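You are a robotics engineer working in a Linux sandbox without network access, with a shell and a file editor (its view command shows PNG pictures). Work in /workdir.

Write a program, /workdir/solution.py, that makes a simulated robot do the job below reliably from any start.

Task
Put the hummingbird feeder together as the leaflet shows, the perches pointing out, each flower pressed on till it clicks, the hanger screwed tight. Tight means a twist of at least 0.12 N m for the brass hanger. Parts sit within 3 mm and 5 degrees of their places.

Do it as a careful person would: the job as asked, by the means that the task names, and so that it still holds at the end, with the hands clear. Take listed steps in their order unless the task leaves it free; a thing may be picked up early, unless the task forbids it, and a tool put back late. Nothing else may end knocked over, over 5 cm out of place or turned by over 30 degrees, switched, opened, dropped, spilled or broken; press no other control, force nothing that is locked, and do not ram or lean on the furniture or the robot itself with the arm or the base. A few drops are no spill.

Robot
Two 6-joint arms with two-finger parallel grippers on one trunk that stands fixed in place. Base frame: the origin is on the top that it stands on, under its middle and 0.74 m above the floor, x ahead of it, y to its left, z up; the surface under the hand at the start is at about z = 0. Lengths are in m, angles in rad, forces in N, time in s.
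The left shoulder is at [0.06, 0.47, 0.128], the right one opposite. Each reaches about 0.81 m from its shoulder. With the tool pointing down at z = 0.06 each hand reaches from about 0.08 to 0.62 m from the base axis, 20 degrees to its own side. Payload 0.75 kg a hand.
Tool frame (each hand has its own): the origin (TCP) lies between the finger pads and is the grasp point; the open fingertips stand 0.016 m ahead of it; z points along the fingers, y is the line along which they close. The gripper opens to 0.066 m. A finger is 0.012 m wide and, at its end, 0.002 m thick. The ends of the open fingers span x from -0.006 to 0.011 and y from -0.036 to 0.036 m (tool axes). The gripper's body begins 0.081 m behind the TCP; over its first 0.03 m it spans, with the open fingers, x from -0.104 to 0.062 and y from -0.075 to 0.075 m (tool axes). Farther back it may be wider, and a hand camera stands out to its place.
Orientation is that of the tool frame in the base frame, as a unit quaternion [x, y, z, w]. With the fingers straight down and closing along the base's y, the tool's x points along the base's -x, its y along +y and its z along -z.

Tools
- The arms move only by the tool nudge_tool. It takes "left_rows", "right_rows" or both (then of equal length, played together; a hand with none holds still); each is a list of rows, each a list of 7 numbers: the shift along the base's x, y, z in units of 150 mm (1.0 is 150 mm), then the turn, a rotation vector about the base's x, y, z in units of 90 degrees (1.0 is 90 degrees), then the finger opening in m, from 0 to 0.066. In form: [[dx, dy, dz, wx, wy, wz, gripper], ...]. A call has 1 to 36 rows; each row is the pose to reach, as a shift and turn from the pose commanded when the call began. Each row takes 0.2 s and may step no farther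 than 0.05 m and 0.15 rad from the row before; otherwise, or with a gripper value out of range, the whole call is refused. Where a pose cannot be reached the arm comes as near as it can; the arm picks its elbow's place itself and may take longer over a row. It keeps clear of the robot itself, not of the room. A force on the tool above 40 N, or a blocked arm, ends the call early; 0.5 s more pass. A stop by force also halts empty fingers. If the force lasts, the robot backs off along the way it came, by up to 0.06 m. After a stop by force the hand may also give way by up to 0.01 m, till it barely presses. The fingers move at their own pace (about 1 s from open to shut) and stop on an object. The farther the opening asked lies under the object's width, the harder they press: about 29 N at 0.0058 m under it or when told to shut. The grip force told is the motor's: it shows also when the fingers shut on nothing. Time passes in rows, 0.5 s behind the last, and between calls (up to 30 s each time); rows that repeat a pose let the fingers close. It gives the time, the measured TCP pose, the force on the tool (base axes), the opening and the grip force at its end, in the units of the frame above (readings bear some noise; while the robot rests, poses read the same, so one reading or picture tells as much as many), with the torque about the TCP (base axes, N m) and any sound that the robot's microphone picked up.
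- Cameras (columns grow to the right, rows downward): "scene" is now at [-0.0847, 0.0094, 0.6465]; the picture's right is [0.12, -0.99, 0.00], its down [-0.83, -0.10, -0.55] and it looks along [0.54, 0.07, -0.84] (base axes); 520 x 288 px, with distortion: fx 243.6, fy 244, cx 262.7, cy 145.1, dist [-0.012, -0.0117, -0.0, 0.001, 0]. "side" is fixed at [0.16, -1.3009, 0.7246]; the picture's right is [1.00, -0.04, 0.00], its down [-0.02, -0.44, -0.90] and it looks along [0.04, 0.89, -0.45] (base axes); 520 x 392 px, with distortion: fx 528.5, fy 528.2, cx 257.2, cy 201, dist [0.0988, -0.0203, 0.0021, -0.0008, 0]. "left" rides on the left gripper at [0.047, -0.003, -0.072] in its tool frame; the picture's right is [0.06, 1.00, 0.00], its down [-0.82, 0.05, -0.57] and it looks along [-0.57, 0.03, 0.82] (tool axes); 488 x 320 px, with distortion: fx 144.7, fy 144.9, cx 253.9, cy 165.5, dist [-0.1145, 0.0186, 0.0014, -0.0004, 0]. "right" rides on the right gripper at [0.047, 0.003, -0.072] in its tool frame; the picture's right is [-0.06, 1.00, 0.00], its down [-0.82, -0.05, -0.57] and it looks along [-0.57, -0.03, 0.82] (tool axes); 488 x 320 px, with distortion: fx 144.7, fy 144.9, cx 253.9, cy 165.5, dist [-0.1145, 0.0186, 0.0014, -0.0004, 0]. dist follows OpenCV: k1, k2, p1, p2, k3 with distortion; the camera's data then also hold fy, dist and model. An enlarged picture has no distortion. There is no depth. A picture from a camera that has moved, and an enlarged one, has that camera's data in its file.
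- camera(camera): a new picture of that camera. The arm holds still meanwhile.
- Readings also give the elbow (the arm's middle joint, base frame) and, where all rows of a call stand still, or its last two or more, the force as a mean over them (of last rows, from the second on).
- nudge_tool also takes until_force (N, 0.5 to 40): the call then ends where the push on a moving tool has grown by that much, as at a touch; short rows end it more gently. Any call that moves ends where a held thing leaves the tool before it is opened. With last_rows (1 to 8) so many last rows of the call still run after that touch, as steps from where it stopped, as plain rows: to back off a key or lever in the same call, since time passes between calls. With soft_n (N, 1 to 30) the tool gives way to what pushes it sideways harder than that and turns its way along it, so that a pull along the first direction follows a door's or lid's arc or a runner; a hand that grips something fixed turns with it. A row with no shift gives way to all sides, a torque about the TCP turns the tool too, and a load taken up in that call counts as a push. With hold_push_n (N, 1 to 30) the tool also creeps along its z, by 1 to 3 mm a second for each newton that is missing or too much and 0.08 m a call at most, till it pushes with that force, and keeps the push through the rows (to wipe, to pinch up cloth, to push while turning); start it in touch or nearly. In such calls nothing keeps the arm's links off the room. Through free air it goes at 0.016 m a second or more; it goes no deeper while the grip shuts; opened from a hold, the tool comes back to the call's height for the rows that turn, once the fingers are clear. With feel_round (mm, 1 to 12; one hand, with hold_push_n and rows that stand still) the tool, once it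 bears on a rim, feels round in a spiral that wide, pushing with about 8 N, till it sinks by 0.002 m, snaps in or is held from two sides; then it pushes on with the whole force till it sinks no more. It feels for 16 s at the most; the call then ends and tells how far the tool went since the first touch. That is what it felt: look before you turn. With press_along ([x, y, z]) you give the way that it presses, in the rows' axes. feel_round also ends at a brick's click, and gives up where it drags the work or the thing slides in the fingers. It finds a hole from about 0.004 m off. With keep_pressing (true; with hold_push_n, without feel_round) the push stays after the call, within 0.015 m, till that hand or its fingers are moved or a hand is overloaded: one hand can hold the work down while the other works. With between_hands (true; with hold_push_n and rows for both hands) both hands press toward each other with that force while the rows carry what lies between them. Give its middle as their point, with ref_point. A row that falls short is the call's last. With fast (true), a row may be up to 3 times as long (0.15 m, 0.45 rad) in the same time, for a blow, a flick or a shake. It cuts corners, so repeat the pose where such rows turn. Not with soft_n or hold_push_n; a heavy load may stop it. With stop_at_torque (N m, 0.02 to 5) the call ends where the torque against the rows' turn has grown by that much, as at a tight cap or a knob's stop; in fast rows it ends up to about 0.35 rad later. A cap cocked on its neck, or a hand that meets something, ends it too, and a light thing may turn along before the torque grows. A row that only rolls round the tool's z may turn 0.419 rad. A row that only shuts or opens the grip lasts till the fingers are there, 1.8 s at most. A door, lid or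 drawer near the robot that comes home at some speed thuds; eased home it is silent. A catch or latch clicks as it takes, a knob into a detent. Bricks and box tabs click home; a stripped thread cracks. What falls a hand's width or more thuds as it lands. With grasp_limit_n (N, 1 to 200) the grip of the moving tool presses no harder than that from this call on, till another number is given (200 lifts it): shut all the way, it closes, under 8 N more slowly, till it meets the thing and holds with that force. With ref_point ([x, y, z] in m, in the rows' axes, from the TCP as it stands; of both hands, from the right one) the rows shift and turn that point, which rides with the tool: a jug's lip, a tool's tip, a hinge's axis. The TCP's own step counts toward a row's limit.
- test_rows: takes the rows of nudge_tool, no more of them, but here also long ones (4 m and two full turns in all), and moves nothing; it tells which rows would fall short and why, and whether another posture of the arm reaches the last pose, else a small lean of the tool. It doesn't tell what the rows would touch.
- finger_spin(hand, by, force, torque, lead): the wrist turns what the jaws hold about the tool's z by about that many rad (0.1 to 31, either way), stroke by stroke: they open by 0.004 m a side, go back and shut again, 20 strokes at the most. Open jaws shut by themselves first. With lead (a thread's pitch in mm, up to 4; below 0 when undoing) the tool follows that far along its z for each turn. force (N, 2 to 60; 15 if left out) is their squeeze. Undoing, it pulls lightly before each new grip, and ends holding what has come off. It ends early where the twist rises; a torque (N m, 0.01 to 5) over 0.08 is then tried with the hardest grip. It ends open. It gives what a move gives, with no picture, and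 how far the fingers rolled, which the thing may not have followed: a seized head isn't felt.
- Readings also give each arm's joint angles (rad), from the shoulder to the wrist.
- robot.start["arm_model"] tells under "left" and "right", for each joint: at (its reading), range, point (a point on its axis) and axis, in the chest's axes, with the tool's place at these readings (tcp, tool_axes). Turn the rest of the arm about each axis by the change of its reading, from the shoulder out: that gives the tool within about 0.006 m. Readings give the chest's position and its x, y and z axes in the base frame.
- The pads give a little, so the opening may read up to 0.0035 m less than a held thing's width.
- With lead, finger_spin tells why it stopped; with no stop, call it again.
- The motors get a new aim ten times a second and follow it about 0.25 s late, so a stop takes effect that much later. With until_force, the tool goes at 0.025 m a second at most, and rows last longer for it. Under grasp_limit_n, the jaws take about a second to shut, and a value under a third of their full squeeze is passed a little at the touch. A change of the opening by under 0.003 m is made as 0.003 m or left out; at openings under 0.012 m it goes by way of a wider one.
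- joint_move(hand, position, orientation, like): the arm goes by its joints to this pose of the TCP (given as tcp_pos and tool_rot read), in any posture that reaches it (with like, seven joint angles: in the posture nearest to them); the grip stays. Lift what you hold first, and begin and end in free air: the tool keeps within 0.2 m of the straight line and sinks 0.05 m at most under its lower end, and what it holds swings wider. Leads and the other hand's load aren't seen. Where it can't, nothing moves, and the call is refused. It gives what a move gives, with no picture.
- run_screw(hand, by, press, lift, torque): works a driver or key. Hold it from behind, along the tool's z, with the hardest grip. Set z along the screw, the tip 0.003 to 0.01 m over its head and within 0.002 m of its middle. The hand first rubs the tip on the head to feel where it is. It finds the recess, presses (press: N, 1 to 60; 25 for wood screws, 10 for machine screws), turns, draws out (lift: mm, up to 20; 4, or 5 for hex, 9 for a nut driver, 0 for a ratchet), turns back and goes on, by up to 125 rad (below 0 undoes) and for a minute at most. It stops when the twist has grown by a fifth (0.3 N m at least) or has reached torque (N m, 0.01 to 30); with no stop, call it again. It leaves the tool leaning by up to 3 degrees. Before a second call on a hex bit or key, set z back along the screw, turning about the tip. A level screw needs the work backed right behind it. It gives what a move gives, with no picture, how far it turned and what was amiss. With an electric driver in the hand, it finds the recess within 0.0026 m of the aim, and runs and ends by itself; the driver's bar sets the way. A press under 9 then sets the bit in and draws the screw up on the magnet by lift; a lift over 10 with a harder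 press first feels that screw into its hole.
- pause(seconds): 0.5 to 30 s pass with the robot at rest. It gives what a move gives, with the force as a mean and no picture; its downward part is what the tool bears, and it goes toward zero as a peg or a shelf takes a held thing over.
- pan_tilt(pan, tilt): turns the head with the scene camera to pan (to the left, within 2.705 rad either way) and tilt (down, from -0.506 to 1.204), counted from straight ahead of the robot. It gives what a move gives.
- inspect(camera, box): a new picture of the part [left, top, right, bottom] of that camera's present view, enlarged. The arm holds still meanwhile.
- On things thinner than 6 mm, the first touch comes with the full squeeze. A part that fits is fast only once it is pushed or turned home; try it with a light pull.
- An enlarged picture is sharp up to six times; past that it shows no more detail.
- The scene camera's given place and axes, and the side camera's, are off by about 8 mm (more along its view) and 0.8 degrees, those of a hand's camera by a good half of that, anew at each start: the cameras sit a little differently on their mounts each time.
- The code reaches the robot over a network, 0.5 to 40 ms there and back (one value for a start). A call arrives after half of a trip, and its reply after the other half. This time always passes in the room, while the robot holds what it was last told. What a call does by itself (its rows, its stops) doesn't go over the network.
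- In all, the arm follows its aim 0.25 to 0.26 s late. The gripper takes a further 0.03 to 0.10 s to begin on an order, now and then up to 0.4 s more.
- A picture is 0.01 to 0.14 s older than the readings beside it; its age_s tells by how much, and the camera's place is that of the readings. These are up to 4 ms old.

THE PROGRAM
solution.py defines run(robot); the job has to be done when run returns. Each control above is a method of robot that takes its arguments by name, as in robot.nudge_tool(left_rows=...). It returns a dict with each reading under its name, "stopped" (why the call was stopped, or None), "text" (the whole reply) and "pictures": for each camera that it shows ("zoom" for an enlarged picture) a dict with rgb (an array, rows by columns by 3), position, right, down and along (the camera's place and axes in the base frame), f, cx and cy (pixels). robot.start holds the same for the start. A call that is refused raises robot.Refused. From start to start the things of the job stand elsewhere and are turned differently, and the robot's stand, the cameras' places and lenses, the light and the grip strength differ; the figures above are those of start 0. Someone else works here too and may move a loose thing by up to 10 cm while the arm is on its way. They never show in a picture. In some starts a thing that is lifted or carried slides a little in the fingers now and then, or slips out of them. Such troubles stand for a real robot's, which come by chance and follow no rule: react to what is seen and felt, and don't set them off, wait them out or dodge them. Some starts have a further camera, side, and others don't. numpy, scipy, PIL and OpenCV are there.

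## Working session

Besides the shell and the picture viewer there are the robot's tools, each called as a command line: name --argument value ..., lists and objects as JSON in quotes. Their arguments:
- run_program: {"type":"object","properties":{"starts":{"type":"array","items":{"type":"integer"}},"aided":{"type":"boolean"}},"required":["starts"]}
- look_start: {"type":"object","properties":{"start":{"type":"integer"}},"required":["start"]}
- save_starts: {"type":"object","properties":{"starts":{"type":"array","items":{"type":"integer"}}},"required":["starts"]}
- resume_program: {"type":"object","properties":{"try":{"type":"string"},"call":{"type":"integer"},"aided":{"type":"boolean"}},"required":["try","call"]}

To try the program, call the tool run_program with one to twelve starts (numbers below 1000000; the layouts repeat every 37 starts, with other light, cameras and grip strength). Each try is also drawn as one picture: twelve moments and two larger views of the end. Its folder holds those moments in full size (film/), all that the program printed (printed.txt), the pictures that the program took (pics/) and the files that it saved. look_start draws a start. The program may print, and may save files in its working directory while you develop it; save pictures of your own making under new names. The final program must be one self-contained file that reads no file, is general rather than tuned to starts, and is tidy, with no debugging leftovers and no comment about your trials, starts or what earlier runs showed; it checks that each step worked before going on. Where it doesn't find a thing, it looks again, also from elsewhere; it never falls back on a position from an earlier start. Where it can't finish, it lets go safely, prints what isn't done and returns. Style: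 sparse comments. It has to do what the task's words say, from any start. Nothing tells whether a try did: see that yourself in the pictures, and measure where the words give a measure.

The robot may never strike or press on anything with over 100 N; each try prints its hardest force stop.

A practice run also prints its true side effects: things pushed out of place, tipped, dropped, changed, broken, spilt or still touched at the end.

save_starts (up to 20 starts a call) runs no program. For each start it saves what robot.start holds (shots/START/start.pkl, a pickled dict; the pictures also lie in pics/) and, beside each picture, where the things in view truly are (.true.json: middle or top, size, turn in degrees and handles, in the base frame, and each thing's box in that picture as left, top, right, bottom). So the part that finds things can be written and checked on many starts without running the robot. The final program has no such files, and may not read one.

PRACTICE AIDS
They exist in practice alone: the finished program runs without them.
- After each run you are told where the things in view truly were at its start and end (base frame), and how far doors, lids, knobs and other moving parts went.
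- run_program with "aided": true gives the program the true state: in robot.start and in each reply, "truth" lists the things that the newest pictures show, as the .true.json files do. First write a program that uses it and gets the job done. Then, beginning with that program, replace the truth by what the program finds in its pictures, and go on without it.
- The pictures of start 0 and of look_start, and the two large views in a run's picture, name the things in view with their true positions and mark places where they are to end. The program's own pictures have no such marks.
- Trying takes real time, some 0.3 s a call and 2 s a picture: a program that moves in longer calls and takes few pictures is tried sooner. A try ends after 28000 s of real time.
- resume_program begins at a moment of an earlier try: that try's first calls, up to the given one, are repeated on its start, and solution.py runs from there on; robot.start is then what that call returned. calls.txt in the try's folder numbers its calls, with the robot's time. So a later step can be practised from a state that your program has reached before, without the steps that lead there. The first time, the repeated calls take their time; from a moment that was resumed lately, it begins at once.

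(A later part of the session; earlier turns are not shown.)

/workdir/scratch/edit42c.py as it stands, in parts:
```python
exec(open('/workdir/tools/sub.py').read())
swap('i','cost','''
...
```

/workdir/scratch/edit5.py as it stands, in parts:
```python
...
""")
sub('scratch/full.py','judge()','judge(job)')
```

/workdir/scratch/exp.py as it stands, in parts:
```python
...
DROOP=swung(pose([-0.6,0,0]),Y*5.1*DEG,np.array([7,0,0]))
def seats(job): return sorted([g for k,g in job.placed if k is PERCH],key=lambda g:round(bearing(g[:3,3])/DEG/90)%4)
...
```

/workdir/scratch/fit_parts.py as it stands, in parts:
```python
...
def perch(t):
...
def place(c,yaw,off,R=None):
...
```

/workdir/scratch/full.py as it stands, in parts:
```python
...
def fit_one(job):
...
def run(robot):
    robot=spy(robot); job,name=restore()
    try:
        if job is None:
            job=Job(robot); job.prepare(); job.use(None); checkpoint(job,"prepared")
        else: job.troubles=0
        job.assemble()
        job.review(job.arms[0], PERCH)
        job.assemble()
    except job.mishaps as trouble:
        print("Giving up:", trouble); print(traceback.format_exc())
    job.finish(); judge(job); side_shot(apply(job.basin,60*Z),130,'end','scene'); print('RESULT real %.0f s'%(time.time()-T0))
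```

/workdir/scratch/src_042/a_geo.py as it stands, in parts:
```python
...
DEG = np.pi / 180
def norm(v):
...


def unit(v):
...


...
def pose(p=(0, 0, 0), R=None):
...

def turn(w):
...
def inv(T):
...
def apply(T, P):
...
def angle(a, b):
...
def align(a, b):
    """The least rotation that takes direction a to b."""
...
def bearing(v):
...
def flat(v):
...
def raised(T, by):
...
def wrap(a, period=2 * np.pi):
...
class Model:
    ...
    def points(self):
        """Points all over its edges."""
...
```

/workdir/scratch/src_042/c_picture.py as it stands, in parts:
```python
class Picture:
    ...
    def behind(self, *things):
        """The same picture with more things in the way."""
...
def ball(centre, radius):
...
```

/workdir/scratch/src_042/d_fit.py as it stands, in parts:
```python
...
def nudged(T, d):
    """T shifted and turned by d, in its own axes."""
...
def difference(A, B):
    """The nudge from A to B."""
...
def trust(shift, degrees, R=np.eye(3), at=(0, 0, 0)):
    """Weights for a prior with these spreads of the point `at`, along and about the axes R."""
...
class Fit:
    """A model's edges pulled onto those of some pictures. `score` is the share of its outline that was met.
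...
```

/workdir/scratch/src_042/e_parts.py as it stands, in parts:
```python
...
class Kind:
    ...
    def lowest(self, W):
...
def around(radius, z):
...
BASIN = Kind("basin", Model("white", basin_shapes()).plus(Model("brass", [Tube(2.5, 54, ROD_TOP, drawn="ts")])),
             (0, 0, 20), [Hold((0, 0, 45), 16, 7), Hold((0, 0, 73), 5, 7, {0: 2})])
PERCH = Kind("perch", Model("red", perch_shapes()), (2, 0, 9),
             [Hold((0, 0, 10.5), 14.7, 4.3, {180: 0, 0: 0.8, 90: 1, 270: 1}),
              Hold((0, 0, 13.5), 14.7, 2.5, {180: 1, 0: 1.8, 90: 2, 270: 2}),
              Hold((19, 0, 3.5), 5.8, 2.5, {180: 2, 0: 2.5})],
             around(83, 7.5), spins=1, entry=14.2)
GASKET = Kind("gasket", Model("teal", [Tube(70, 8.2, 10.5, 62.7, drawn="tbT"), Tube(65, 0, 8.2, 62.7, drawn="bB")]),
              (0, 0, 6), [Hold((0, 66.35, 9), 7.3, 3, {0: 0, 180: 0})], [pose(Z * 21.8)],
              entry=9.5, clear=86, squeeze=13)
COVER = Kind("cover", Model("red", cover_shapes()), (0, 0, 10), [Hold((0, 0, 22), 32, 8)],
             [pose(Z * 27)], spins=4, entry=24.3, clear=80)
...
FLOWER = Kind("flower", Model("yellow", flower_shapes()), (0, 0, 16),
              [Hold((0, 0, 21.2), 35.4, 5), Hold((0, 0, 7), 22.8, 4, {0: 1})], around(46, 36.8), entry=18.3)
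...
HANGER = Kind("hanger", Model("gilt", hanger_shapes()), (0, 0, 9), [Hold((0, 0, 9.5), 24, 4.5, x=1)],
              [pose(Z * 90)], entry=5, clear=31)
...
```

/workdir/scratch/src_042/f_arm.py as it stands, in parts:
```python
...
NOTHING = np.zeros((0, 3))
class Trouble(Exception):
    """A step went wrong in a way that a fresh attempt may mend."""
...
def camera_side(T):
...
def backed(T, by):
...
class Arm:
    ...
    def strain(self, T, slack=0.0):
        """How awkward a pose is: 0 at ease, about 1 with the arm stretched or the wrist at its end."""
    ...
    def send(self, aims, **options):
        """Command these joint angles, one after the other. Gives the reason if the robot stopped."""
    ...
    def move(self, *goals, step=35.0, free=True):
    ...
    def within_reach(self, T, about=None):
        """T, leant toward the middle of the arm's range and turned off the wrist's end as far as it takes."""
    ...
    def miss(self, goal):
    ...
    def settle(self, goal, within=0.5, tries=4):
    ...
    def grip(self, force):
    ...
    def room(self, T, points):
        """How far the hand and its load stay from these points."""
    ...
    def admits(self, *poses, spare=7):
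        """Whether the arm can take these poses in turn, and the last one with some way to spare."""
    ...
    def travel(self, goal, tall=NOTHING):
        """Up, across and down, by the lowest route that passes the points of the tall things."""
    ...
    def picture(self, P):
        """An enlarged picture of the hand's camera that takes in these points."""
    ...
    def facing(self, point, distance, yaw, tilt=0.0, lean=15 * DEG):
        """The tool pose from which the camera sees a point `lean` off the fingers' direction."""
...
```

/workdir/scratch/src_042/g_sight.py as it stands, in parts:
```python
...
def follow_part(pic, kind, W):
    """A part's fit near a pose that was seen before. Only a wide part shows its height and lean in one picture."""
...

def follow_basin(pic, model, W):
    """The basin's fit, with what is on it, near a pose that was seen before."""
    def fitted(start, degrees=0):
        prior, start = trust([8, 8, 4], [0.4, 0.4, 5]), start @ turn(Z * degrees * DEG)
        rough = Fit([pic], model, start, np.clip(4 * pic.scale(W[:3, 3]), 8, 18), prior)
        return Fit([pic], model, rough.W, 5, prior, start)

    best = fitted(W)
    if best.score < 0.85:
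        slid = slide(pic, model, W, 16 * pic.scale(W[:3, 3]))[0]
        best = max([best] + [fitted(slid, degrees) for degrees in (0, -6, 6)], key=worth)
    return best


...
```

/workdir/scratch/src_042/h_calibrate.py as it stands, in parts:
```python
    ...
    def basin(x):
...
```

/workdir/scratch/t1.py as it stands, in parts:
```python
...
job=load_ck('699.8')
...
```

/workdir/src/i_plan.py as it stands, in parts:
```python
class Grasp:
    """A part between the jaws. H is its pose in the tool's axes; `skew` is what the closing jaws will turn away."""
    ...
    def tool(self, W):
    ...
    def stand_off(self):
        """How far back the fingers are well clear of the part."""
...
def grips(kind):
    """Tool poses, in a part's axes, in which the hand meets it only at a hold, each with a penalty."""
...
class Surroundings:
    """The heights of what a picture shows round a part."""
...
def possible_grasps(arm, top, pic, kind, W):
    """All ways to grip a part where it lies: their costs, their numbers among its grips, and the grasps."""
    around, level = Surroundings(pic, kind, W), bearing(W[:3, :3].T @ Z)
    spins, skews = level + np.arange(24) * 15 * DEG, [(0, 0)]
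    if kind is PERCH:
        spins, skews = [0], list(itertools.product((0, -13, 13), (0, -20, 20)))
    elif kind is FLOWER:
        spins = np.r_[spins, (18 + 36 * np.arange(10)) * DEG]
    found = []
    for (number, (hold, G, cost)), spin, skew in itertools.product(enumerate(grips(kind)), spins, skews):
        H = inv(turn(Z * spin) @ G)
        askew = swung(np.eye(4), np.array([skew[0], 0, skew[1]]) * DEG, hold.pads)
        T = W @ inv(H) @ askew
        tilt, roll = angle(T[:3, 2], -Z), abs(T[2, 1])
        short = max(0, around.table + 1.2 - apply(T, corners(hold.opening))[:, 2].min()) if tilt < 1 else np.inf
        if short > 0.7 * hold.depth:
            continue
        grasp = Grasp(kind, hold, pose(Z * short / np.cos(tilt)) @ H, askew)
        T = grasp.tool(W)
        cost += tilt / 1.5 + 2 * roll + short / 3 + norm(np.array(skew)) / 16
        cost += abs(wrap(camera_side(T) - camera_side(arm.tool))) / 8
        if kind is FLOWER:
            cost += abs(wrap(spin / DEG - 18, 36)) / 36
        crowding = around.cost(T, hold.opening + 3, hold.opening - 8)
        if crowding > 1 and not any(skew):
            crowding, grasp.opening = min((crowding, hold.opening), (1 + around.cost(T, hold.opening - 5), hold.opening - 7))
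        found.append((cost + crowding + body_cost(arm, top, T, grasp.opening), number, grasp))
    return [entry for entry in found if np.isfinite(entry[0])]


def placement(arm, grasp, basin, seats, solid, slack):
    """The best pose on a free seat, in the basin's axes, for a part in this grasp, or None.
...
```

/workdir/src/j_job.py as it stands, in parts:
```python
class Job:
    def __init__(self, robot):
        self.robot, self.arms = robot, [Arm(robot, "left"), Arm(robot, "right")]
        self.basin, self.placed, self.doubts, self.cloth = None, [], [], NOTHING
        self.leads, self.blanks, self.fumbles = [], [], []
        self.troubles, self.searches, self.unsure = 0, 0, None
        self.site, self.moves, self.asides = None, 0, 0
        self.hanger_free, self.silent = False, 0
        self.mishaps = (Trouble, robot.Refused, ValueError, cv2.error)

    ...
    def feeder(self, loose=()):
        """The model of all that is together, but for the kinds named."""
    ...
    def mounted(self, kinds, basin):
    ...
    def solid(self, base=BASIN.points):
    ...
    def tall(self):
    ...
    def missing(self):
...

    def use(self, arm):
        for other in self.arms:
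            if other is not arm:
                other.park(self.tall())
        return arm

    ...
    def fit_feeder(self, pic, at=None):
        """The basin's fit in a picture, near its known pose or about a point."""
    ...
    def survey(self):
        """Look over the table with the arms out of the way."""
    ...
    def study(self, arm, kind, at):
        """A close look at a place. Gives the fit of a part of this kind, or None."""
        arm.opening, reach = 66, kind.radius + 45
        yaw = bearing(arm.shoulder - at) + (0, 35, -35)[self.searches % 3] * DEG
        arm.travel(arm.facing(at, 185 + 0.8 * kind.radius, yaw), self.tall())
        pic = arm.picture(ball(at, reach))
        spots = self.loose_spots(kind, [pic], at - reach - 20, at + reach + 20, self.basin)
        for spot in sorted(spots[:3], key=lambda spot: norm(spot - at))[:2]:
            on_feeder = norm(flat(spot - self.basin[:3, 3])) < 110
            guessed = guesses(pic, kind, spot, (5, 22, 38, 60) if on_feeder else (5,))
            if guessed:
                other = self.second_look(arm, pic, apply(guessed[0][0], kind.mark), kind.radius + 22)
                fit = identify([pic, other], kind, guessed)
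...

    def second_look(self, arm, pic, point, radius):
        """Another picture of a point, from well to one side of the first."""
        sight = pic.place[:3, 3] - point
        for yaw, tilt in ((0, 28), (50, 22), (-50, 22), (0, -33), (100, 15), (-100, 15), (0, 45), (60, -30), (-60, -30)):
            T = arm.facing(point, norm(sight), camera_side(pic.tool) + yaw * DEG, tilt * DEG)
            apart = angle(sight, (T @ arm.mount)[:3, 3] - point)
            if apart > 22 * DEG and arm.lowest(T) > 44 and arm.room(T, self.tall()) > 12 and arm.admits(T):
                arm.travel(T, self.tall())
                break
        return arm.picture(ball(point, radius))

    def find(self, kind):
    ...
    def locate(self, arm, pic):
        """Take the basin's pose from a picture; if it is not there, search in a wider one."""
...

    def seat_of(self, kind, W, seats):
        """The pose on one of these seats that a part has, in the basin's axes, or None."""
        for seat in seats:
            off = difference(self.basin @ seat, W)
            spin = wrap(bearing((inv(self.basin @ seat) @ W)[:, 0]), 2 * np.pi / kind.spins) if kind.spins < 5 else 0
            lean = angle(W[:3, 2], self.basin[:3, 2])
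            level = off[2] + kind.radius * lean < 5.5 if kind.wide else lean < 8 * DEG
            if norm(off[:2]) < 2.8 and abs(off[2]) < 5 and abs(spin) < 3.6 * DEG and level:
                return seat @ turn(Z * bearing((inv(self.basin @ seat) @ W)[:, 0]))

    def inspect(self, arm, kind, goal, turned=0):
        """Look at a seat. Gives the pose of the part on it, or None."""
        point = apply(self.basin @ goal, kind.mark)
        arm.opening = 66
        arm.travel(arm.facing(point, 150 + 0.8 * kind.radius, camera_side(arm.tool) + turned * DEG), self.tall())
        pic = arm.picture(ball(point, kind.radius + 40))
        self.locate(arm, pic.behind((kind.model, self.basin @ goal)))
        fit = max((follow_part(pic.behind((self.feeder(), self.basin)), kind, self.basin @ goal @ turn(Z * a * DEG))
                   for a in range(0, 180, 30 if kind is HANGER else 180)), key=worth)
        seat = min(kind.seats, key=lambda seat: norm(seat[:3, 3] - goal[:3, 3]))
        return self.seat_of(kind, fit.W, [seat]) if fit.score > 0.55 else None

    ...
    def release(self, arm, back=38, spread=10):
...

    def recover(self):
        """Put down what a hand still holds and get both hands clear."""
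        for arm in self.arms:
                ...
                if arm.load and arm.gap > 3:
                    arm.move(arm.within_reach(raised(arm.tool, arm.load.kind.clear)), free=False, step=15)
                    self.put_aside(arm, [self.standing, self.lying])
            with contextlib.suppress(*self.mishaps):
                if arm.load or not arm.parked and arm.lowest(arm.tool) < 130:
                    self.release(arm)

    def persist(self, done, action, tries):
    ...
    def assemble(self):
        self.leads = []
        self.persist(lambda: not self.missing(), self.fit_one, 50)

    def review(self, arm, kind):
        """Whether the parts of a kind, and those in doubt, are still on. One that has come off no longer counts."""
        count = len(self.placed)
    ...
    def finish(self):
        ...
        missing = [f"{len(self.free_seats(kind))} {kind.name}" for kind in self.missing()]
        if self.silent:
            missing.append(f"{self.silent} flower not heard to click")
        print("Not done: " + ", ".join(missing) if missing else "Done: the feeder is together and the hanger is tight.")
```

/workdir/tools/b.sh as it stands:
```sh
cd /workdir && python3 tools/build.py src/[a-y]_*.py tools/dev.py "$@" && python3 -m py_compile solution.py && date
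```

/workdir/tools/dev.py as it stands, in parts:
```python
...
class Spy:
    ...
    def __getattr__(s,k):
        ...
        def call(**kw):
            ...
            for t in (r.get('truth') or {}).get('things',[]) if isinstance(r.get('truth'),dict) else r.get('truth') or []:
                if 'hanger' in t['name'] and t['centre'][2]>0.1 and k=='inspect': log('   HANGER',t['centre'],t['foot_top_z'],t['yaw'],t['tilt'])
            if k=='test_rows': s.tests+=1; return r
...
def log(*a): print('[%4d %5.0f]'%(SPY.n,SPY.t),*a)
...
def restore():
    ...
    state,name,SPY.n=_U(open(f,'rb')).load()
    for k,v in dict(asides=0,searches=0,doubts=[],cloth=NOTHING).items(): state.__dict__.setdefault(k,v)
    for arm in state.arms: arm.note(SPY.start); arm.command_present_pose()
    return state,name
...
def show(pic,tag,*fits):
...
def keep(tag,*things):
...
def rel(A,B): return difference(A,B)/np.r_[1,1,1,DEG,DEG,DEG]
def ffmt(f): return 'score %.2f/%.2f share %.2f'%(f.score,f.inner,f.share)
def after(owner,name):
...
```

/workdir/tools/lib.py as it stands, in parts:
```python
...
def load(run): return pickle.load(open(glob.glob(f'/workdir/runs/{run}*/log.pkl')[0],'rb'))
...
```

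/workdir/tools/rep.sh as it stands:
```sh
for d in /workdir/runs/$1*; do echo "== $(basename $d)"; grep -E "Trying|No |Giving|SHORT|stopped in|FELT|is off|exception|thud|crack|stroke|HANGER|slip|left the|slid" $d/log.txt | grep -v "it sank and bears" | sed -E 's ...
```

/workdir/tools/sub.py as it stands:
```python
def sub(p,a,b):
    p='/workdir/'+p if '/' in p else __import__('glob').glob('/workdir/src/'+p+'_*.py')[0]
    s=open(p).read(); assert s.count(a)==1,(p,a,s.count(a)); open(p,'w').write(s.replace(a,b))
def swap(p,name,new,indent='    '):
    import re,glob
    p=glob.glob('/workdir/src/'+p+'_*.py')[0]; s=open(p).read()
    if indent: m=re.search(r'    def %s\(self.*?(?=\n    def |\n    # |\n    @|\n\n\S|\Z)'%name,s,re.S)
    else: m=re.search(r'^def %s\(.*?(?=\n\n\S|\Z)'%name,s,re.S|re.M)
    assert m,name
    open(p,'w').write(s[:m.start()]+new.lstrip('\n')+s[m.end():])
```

```bash
cd /workdir
grep -h -A1 -E "grasp .* width (7.3|32) " runs/04[12]*/log.txt | grep follow | sed -E 's/.*follow (\w+) #[0-9]+ score ([0-9.]+).*/\1 \2/' | sort | uniq -c | tr '\n' ';'; echo
cat > scratch/ed.py <<'E'
exec(open('/workdir/tools/sub.py').read())
swap('j','pick','''
    def clasp(self, arm, grasp, W, squeeze):
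        """Close the fingers on a part where it is. Gives its pose, as seen from close by, and the grasp."""
        kind, T = grasp.kind, grasp.tool(W)
        arm.opening, back = grasp.opening, grasp.stand_off()
        arm.travel(backed(T, back), np.vstack([self.tall(), apply(W, kind.points[::4])]))
        pic = arm.picture(ball(apply(W, kind.mark), kind.radius + 8))
        fit = self.fit_feeder(pic) if kind is BASIN else follow_part(pic.behind(*self.mounted([COVER], self.basin)), kind, W)
        if fit.score < (0.6 if kind.wide else 0.5):
            raise Trouble(f"the {kind.name} is not where it was")
        if kind is not PERCH:
            moved = pose(fit.W[:3, 3], align(W[:3, 2], fit.W[:3, 2]) @ W[:3, :3])
            grasp = Grasp(kind, grasp.hold, grasp.H @ inv(moved) @ fit.W)
        T = grasp.tool(fit.W)
        arm.move(arm.within_reach(backed(T, back - 9)), backed(T, 14), step=20)
        arm.settle(backed(T, 14), 0.8, 3)
        arm.move(T, step=5, free=False)
        if arm.miss(T) @ T[:3, 2] > 2:
            arm.move(backed(T, -1), free=False)
            if arm.miss(T) @ T[:3, 2] > grasp.hold.depth + 1.5:
                self.rake(arm, Surroundings(pic, kind, fit.W), T)
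                raise Trouble(f"the fingers do not get round the {kind.name}")
            arm.send([arm.q])
        arm.grip(squeeze)
        if abs(arm.gap - grasp.hold.width + 1) > 3.5:
            raise Trouble(f"the fingers did not get the {kind.name}")
        return fit.W, grasp

    def rake(self, arm, around, T):
        """One finger stands on an edge beside a lying part: draw the part away from there with it."""
        cost, side = min((around.cost(T @ pose(Y * side * 12), arm.opening + 3), side) for side in (-1, 1))
        if arm.lowest(T) < around.table + 9 and cost + 1 < around.cost(T @ pose(Y * side * -4), arm.opening + 3):
            arm.move(raised(arm.tool, -2.5) @ pose(Y * side * 19), step=3, free=False)

    def pick(self, arm, grasp, W):
        self.fumbles.append((grasp.hold, grasp.tool(W)))
        W, grasp = self.clasp(arm, grasp, W, grasp.kind.squeeze)
        slid = apply(inv(arm.tool) @ W, grasp.point) - grasp.hold.pads
        grasp.H = pose(slid * [1, 0, 1]) @ grasp.H
        arm.load = grasp
        arm.move(raised(arm.tool, 26), step=9, free=False)
        self.fumbles.pop()
''')
swap('j','second_look','''
    def second_look(self, arm, pic, point, radius):
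        """Another picture of a point, from well to one side of the first."""
        sight = pic.place[:3, 3] - point
        for yaw, tilt in ((0, 28), (50, 22), (-50, 22), (0, -33), (100, 15), (-100, 15), (0, 45), (60, -30), (-60, -30)):
            T = arm.facing(point, norm(sight), camera_side(pic.tool) + yaw * DEG, tilt * DEG)
            if angle(sight, (T @ arm.mount)[:3, 3] - point) > 22 * DEG and self.roomy(arm, T):
                arm.travel(T, self.tall())
                break
        return arm.picture(ball(point, radius))
''')
sub('j','''    def use(self, arm):
''','''    def roomy(self, arm, T):
        return arm.lowest(T) > 44 and arm.room(T, self.tall()) > 12 and arm.admits(T)

    def use(self, arm):
''')
swap('j','seat_of','''
    def seat_of(self, kind, W, seats):
        """The pose on one of these seats that a part has, in the basin's axes, or None."""
        for seat in seats:
            off, spin = difference(self.basin @ seat, W), bearing((inv(self.basin @ seat) @ W)[:, 0])
            keyed = abs(wrap(spin, 2 * np.pi / kind.spins)) < {PERCH: 10, COVER: 3.6}.get(kind, 180) * DEG
            lean = angle(W[:3, 2], self.basin[:3, 2])
            level = off[2] + kind.radius * lean < 5.5 if kind.wide else lean < 8 * DEG
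            if norm(off[:2]) < 2.8 and abs(off[2]) < 5 and keyed and level:
                return seat if kind is PERCH else seat @ turn(Z * spin)

    def seat_picture(self, arm, kind, goal, T):
        """A picture of a seat from the tool pose T. The basin's pose is taken from it, too."""
        arm.opening = 66
        arm.travel(T, self.tall())
        pic = arm.picture(ball(apply(self.basin @ goal, kind.mark), kind.radius + 40))
        self.locate(arm, pic.behind((kind.model, self.basin @ goal)))
        return pic.behind((self.feeder([PERCH]), self.basin))
''')
swap('j','inspect','''
    def inspect(self, arm, kind, goal, turned=0):
        """Look at a seat. Gives the pose of the part on it, or None."""
        T = arm.facing(apply(self.basin @ goal, kind.mark), 150 + 0.8 * kind.radius, camera_side(arm.tool) + turned * DEG)
        pic = self.seat_picture(arm, kind, goal, T)
        fit = max((follow_part(pic, kind, self.basin @ goal @ turn(Z * a * DEG))
                   for a in range(0, 180, 30 if kind is HANGER else 180)), key=worth)
        seat = min(kind.seats, key=lambda seat: norm(seat[:3, 3] - goal[:3, 3]))
        return self.seat_of(kind, fit.W, [seat]) if fit.score > 0.55 else None
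''')
sub('j','''    def recover(self):
''','''    def perch_access(self, seat):
        """An arm, a pose that shows the perch on a seat from its side, and a grasp on its flanks."""
        W = self.basin @ seat
        point = apply(W, 12 * X + 6 * Z)
        grasps = [Grasp(PERCH, hold, inv(G)) for hold, G, _ in sorted(grips(PERCH), key=lambda grip: grip[2]) if abs(G[1, 1]) > 0.9]
        for arm in sorted(self.arms, key=lambda arm: norm(point - arm.shoulder) * (arm.parked + 5)):
            self.use(arm).opening = 66
            views = (arm.facing(point, 165, bearing(W[:, 0]) + side * yaw * DEG, tilt * DEG)
                     for tilt in (30, 15, -45) for yaw in (90, 120, 60) for side in (1, -1))
            view = next((T for T in views if np.isfinite(arm.strain(T, 5)) and self.roomy(arm, T)), None)
            for grasp in grasps if view is not None else ():
                arm.opening = grasp.opening
                if placement(arm, grasp, self.basin, [seat], self.solid(), 9) is not None:
                    return arm, view, grasp
        raise Trouble("a perch is out of reach")

    def level_one(self):
        """Check the next perch. It droops as far as its socket's play allows, till its foot is drawn outward."""
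        seat, count, self.level = PERCH.seats[self.rounds % 4], self.level, 0
        self.rounds += 1
        arm, view, grasp = self.perch_access(seat)
        fit = fit_droop(self.seat_picture(arm, PERCH, seat, view), self.basin @ seat)
        if fit.score < 0.6 or self.seat_of(PERCH, fit.W, [seat]) is None:
            self.doubts.append(seat)
            self.review(arm, None)
        elif norm(difference(self.basin @ seat, fit.W)[3:]) < 3.4 * DEG:
            self.level = count + 1
        else:
            # Gently and slowly, or the other perches are shaken down again.
            W, _ = self.clasp(arm, grasp, fit.W, 5)
            swing, H = difference(W, pose(W[:3, 3], (self.basin @ seat @ turn(-Y * DEG))[:3, :3]))[3:], inv(W) @ arm.tool
            arm.move(*(nudged(W, np.r_[1.5 * s, 0, -s, swing * s]) @ H for s in np.linspace(0.1, 1, 8)), free=False)
            arm.move(pose(unit(flat(W[:3, 0])) * 1.5) @ arm.tool, step=0.4, free=False)
            self.release(arm)

    def recover(self):
''')
sub('j','''                    arm.move(arm.within_reach(raised(arm.tool, arm.load.kind.clear)), free=False, step=15)
''','''                    arm.move(arm.within_reach(raised(arm.tool, arm.load.kind.clear)), free=False, step=15)
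                    with contextlib.suppress(*self.mishaps):
                        self.survey()
''')
sub('j','''        self.hanger_free, self.silent = False, 0
''','''        self.hanger_free, self.silent, self.level, self.rounds = False, 0, 0, 0
''')
sub('j','''        self.persist(lambda: not self.missing(), self.fit_one, 50)
''','''        self.persist(lambda: not self.missing(), self.fit_one, 50)
        # Work on the feeder shakes the perches, so they come last. All four must be seen level with no touch between.
        self.persist(lambda: self.level == 4, lambda: self.fit_one() if self.missing() else self.level_one(), 32)
''')
sub('j','''        if self.silent:
''','''        if self.level < 4:
            missing.append("the perches' levelling")
        if self.silent:
''')
sub('z','''        job.review(job.arms[0], PERCH)
        job.assemble()
''','')
sub('g','''def follow_basin(''','''def fit_droop(pic, W):
    """The fit of a perch on its post at W, in a picture from its side."""
    W = follow_part(pic, PERCH, W @ turn(Y * 3 * DEG)).W
    return Fit([pic], PERCH.model, W, 6, trust([3, 3, 2], [1.5, 8, 8], at=PERCH.mark))


def follow_basin(''')
sub('i','''        if kind is FLOWER:
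            cost += abs(wrap(spin / DEG - 18, 36)) / 36
''','''        if kind is FLOWER:
            cost += abs(wrap(spin / DEG - 18, 36)) / 36
        elif kind is GASKET and angle(W[:3, 2], Z) < 12 * DEG:
            # If it lies askew on the rim, the jaws would pinch that at its low side.
            cost -= W[2, :2] @ grasp.point[:2]
''')
sub('scratch/full.py','''        job.review(job.arms[0], PERCH)
        job.assemble()
''','')
sub('tools/dev.py','dict(asides=0,searches=0,doubts=[],cloth=NOTHING)','dict(asides=0,searches=0,doubts=[],cloth=NOTHING,level=0,rounds=0)')
sub('tools/dev.py','''    for arm in state.arms: arm.note''','''    state.placed=[(k,min(k.seats,key=lambda s:norm(s[:3,3]-g[:3,3])) if k is PERCH else g) for k,g in state.placed]
    for arm in state.arms: arm.note''')
sub('tools/dev.py',"k=='inspect': log('   HANGER'","k=='inspect' and not QUIET: log('   HANGER'")
open('/workdir/tools/dev.py','a').write('''
QUIET=[]
def true_tilts(job):
    T=SPY.truth.get('things',[]) if isinstance(SPY.truth,dict) else SPY.truth
    b=[t for t in T if 'nectar' in t['name']]
    return ' '.join('%d:%d/%s'%p for p in sorted((round(((t['yaw']-bearing(job.basin[:,0])/DEG+45)%360)//90),t['tilt'],round(wrap(t['yaw']-b[0]['yaw']-45,90)) if b else '?') for t in T if 'perch' in t['name']))
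JOB=[None]
@after(Job,'perch_access')
def _(r,job,seat):
    QUIET.append(1); JOB[0]=job; arm,V,g=r; T=job.basin@seat@inv(g.H)
    log('access',(job.rounds-1)%4,arm.hand,'view side %.0f tilt %.0f'%(wrap(camera_side(V)-bearing((job.basin@seat)[:,0]))/DEG,angle(V[:3,2],-Z)/DEG),'hold',g.hold.point,'side %.0f tilt %.0f'%(wrap(camera_side(T)-bearing((job.basin@seat)[:,0]))/DEG,angle(T[:3,2],-Z)/DEG),'tests',SPY.tests)
@after(None,'fit_droop')
def _(f,pic,W): log('  DROOP',(JOB[0].rounds-1)%4,show(pic,'droop',(f.model,f.W)),ffmt(f),rel(W,f.W),'TRUE',true_tilts(JOB[0])); keep('droop',pic,W)
_rake=Job.rake
def rake(job,arm,around,T):
    p=arm.tool[:3,3]; _rake(job,arm,around,T); log('  RAKE',[round(around.cost(T@pose(Y*d),arm.opening+3),1) for d in (-12,-4,0,4,12)],'low',round(arm.lowest(T)-around.table),arm.tool[:3,3]-p)
Job.rake=rake
''')
E
python3 scratch/ed.py && sed -i 's/|stroke|HANGER|/|stroke|RAKE|DROOP|TRUTH feeder perch|/' tools/rep.sh && sh tools/b.sh scratch/full.py
```

```text
      1 cover 0.91;      1 cover 0.93;      1 cover 0.96;      3 cover 0.99;     16 cover 1.00;      1 gasket 0.53;      2 gasket 0.92;      4 gasket 0.93;      1 gasket 0.94;      2 gasket 0.95;      5 gasket 0.96;      2 gasket 0.97;      2 gasket 0.98;      2 gasket 0.99;
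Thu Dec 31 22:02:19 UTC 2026
```

resume_program --try "042_start23" --call 897 --aided true

```text
start 23: the program ran to its end; ended at 1300 s after 168 calls; force stops 0; side effects: none; picture: runs/047_start23/film.png
truly, at the start (base frame, m): nectar basin middle [0.237, 0.012, 0.047], turned -10.0 degrees; feeder perch middle [0.157, 0.197, 0.015], turned -137.0 degrees; feeder perch middle [0.211, 0.354, 0.018], turned 107.0 degrees; feeder perch middle [0.268, 0.193, 0.018], turned 90.0 degrees; feeder perch middle [0.265, 0.285, 0.018], turned -77.0 degrees; basin gasket middle [0.391, 0.214, 0.015], turned -90.0 degrees; feeder cover middle [0.399, -0.351, 0.026], turned 108.0 degrees; bee guard middle [0.269, -0.156, 0.023], turned 128.0 degrees; bee guard middle [0.341, -0.13, 0.013], turned -128.0 degrees; bee guard middle [0.265, -0.275, 0.024], turned -90.0 degrees; bee guard middle [0.265, -0.325, 0.024], turned -90.0 degrees; ant moat middle [0.355, 0.332, 0.023], turned -90.0 degrees; feeder flower middle [0.206, -0.211, 0.021], turned -126.0 degrees; feeder flower middle [0.142, -0.181, 0.011], turned 103.0 degrees; feeder flower middle [0.234, -0.377, 0.011], turned 165.0 degrees; feeder flower middle [0.103, -0.299, 0.011], turned -46.0 degrees
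truly, at the end (base frame, m): nectar basin middle [0.173, 0.011, 0.047], turned 6.0 degrees; feeder perch middle [0.112, -0.064, 0.016], turned -129.0 degrees; feeder perch middle [0.234, 0.086, 0.016], turned 51.0 degrees; feeder perch middle [0.248, -0.05, 0.016], turned -39.0 degrees; feeder perch middle [0.098, 0.072, 0.016], turned 141.0 degrees; feeder cover middle [0.173, 0.011, 0.043], turned 95.0 degrees; ant moat middle [0.173, 0.01, 0.073], turned -91.0 degrees; feeder flower middle [0.144, -0.025, 0.048], turned 30.0 degrees; feeder flower middle [0.208, -0.018, 0.048], turned 96.0 degrees; feeder flower middle [0.137, 0.04, 0.048], turned -130.0 degrees; feeder flower middle [0.202, 0.047, 0.048], turned -78.0 degrees; brass hanger middle [0.173, 0.011, 0.124], turned 103.0 degrees; blue t-shirt middle [0.285, -0.566, 0.028], its own corners (two of the hem, then the upper outer ends) [[0.222, -0.548, 0.002], [0.251, -0.635, 0.002], [0.281, -0.662, 0.001], [0.241, -0.484, 0.001]], the middle of its top edge [0.385, -0.587, 0.002], 20% lying open; hummingbird feeder parts board middle [0.315, -0.252, 0.014], turned -90.0 degrees; hummingbird feeder parts board middle [0.315, 0.25, 0.01], turned -90.0 degrees
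Done: the feeder is together and the hanger is tight.
RESULT real 316 s
```

```bash
cd /workdir && cut -c1-170 $(ls -d runs/* | tail -1)/log.txt | grep -v "TRUTH [^f]\|TRUTH feeder [^p]"
```

```text
restore /workdir/scratch/ck/1055.1_0.264_0.5644_0.1988.pkl 0.00024494897427829084
[ 899  1057] access 0 right view side -90 tilt 30 hold [ 0.   0.  10.5] side 180 tilt 12 tests 0
[ 901  1061]   feeder #1 score 0.91/0.76 share 0.26 [-8.5  1.1  1.4 -0.8 -0.3  0.4]
[ 901  1061]   follow perch #2 score 0.98/0.88 share 0.94 [-0.1  1.   0.6  0.8  1.9 -0.1]
[ 901  1061]   DROOP 0 #3 score 0.98/0.87 share 0.95 [-0.1  0.8  0.9  0.9  5.2 -0. ] TRUE 0:5/0 1:5/0 2:5/0 3:5/0
[ 903  1067]   follow perch #4 score 0.97/0.93 share 0.83 [ 0.3  0.3  0.6  0.2 -0.6 -0.1]
[ 915  1084] access 1 left view side 90 tilt 30 hold [ 0.   0.  10.5] side -180 tilt 13 tests 0
[ 917  1088]   feeder #5 score 0.91/0.75 share 0.27 [ 7.5 -1.  -0.3  0.7  0.6 -0.7]
[ 917  1088]   follow perch #6 score 0.99/0.82 share 0.96 [-0.1 -0.5  0.9 -0.7  1.   0.8]
[ 917  1088]   DROOP 1 #7 score 0.98/0.83 share 1.00 [-0.1 -0.   1.5 -0.7  4.5  0.6] TRUE 0:2/0 1:5/0 2:5/0 3:5/0
[ 919  1094]   follow perch #8 score 0.94/0.93 share 0.81 [ 0.2  1.5  1.   0.8  0.5 -0.4]
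[ 934  1104] access 2 left view side -90 tilt 30 hold [ 0.   0.  10.5] side -0 tilt 24 tests 7
[ 937  1112]   feeder #9 score 0.88/0.80 share 0.25 [ 0.5 -0.6  0.6  0.3 -0.7  0.7]
[ 937  1112]   follow perch #10 score 0.99/0.90 share 0.96 [-0.5  0.9  0.6  0.4  1.8  0. ]
[ 937  1112]   DROOP 2 #11 score 0.99/0.91 share 0.99 [-0.5  0.6  1.1  0.5  5.2  0.1] TRUE 0:2/0 1:5/0 2:5/0 3:5/0
[ 941  1120]   follow perch #12 score 1.00/0.88 share 1.00 [-0.1 -1.6 -0.2 -0.3 -0.5 -0.4]
[ 959  1137] access 3 right view side 90 tilt 30 hold [ 0.   0.  10.5] side -0 tilt 24 tests 15
[ 962  1144]   feeder #13 score 0.89/0.77 share 0.28 [-6.4  0.3 -0.4 -0.6 -0.4 -0.2]
[ 962  1144]   follow perch #14 score 0.96/0.76 share 0.95 [-0.5 -1.   0.6 -0.3  1.3  0.3]
[ 962  1144]   DROOP 3 #15 score 0.96/0.76 share 0.99 [-0.5 -0.7  1.  -0.3  4.7  0.2] TRUE 0:2/1 1:5/0 2:1/1 3:5/0
[ 966  1153]   follow perch #16 score 0.99/0.77 share 1.00 [-0.3 -0.6 -0.3 -0.2 -0.3 -0.3]
[ 974  1164] access 0 right view side -90 tilt 30 hold [ 0.   0.  10.5] side 180 tilt 11 tests 16
[ 978  1168]   feeder #17 score 0.92/0.73 share 0.24 [-2.1  0.4  0.6 -0.2  0.7 -0. ]
[ 978  1168]   follow perch #18 score 0.97/0.88 share 0.91 [ 0.1  1.1  0.1  0.7 -1.  -0.1]
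[ 978  1168]   DROOP 0 #19 score 0.97/0.90 share 0.92 [ 0.1  1.1  0.1  0.8  2.1 -0.1] TRUE 0:2/0 1:5/0 2:1/1 3:1/0
[ 979  1172] access 1 left view side 90 tilt 30 hold [ 0.   0.  10.5] side 180 tilt 12 tests 17
[ 981  1176]   feeder #20 score 0.86/0.77 share 0.24 [ 6.7  0.1 -1.1  0.6  0.4 -0.5]
[ 981  1176]   follow perch #21 score 1.00/0.80 share 0.97 [-0.  -0.8  0.8 -0.6  1.   0.9]
[ 981  1176]   DROOP 1 #22 score 0.99/0.80 share 1.00 [-0.  -0.3  1.3 -0.5  4.3  0.8] TRUE 0:2/0 1:5/0 2:1/1 3:1/0
[ 983  1184]   follow perch #23 score 0.94/0.88 share 0.81 [-0.3  1.6  1.   0.6  0.6 -0.8]
[1001  1197] access 2 left view side -90 tilt 30 hold [ 0.   0.  10.5] side -0 tilt 24 tests 24
[1004  1205]   feeder #24 score 0.91/0.78 share 0.26 [ 0.4 -1.   1.3  0.1 -0.6  0.5]
[1004  1205]   follow perch #25 score 0.98/0.91 share 0.92 [-0.   0.4  0.1  0.3 -1.3  0.8]
[1004  1205]   DROOP 2 #26 score 0.98/0.91 share 0.93 [0.  0.4 0.1 0.3 1.5 0.6] TRUE 0:2/0 1:4/-1 2:2/1 3:2/0
[1013  1215] access 3 right view side 90 tilt 30 hold [ 0.   0.  10.5] side -0 tilt 24 tests 30
[1016  1222]   feeder #27 score 0.90/0.75 share 0.29 [-5.8  0.2 -0.9 -0.5 -0.5  0. ]
[1016  1222]   follow perch #28 score 1.00/0.83 share 0.94 [ 0.2 -0.1  0.2 -0.1 -1.9  0.1]
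[1016  1222]   DROOP 3 #29 score 1.00/0.83 share 0.94 [ 0.2 -0.   0.2 -0.   1.   0.1] TRUE 0:2/0 1:4/-1 2:2/1 3:2/0
[1016  1222] access 0 right view side -90 tilt 30 hold [ 0.   0.  10.5] side 180 tilt 11 tests 30
[1018  1226]   feeder #30 score 0.93/0.71 share 0.24 [-1.6  1.   1.  -0.1  0.7  0.1]
[1018  1226]   follow perch #31 score 0.99/0.93 share 0.91 [ 0.1  1.1  0.1  0.4 -0.8 -0.2]
[1018  1226]   DROOP 0 #32 score 0.99/0.93 share 0.92 [ 0.1  1.   0.2  0.4  2.2 -0.2] TRUE 0:2/0 1:4/-1 2:2/1 3:2/0
[1019  1230] access 1 left view side 90 tilt 30 hold [ 0.   0.  10.5] side 180 tilt 12 tests 30
[1021  1234]   feeder #33 score 0.89/0.75 share 0.25 [ 6.9 -0.5 -1.3  0.5  0.5 -0.8]
[1021  1234]   follow perch #34 score 0.99/0.80 share 0.96 [ 0.1 -0.1  0.7 -0.8 -0.  -0.9]
[1021  1234]   DROOP 1 #35 score 1.00/0.83 share 0.99 [ 0.1  0.2  1.1 -0.9  3.3 -1. ] TRUE 0:2/0 1:4/-1 2:2/1 3:2/0
[1023  1242]   follow perch #36 score 0.94/0.94 share 0.84 [ 0.3  1.8  0.9  1.   0.3 -0.4]
[1039  1254] access 2 left view side -90 tilt 30 hold [ 0.   0.  10.5] side -0 tilt 23 tests 37
[1042  1263]   feeder #37 score 0.89/0.77 share 0.27 [ 0.7 -0.9  1.2  0.2 -0.8  0.9]
[1042  1263]   follow perch #38 score 0.99/0.86 share 0.94 [ 0.1  0.1  0.4  0.2 -1.2  0.6]
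[1042  1263]   DROOP 2 #39 score 0.97/0.86 share 0.97 [ 0.1 -0.1  0.8  0.3  2.1  0.6] TRUE 0:3/0 1:3/0 2:2/0 3:2/0
[1051  1273] access 3 right view side 90 tilt 30 hold [ 0.   0.  10.5] side -0 tilt 24 tests 43
[1054  1280]   feeder #40 score 0.91/0.77 share 0.29 [-6.2  0.4 -0.9 -0.6 -0.3  0. ]
[1054  1280]   follow perch #41 score 0.99/0.80 share 0.92 [ 0.1 -0.2  0.3 -0.2 -1.5  0. ]
[1054  1280]   DROOP 3 #42 score 0.99/0.80 share 0.92 [ 0.1 -0.   0.4 -0.3  1.6  0. ] TRUE 0:3/0 1:3/0 2:2/0 3:2/0
[1054  1280] access 0 right view side -90 tilt 30 hold [ 0.   0.  10.5] side 180 tilt 11 tests 43
[1056  1284]   feeder #43 score 0.93/0.70 share 0.24 [-1.8  0.9  0.7 -0.   0.7  0.2]
[1056  1284]   follow perch #44 score 0.99/0.89 share 0.91 [ 0.1  1.1  0.1  0.4 -1.  -0.3]
[1056  1284]   DROOP 0 #45 score 0.99/0.89 share 0.91 [ 0.1  1.   0.2  0.5  2.  -0.3] TRUE 0:3/0 1:3/0 2:2/0 3:2/0
[1057  1288] access 1 left view side 90 tilt 30 hold [ 0.   0.  10.5] side 180 tilt 12 tests 43
[1059  1292]   feeder #46 score 0.88/0.78 share 0.24 [ 7.   0.  -0.8  0.6  0.3 -0.6]
[1059  1292]   follow perch #47 score 0.99/0.78 share 0.92 [ 0.3 -0.8  0.4 -0.7 -1.2  0.6]
[1059  1292]   DROOP 1 #48 score 0.99/0.79 share 0.97 [ 0.2 -0.7  0.6 -0.7  2.   0.6] TRUE 0:3/0 1:3/0 2:2/0 3:2/0
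Done: the feeder is together and the hanger is tight.
[1065  1300] TRUTH feeder perch r 96.7 at -0.1 z 16 [0.007, 0.025] yaw 0.0 tilt 2
[1065  1300] TRUTH feeder perch r 96.7 at -0.1 z 16 [0.007, 0.025] yaw 0.0 tilt 3
[1065  1300] TRUTH feeder perch r 96.7 at -0.1 z 16 [0.007, 0.025] yaw 0.0 tilt 3
[1065  1300] TRUTH feeder perch r 96.7 at -0.1 z 16 [0.007, 0.025] yaw 0.0 tilt 2
RESULT real 316 s
```

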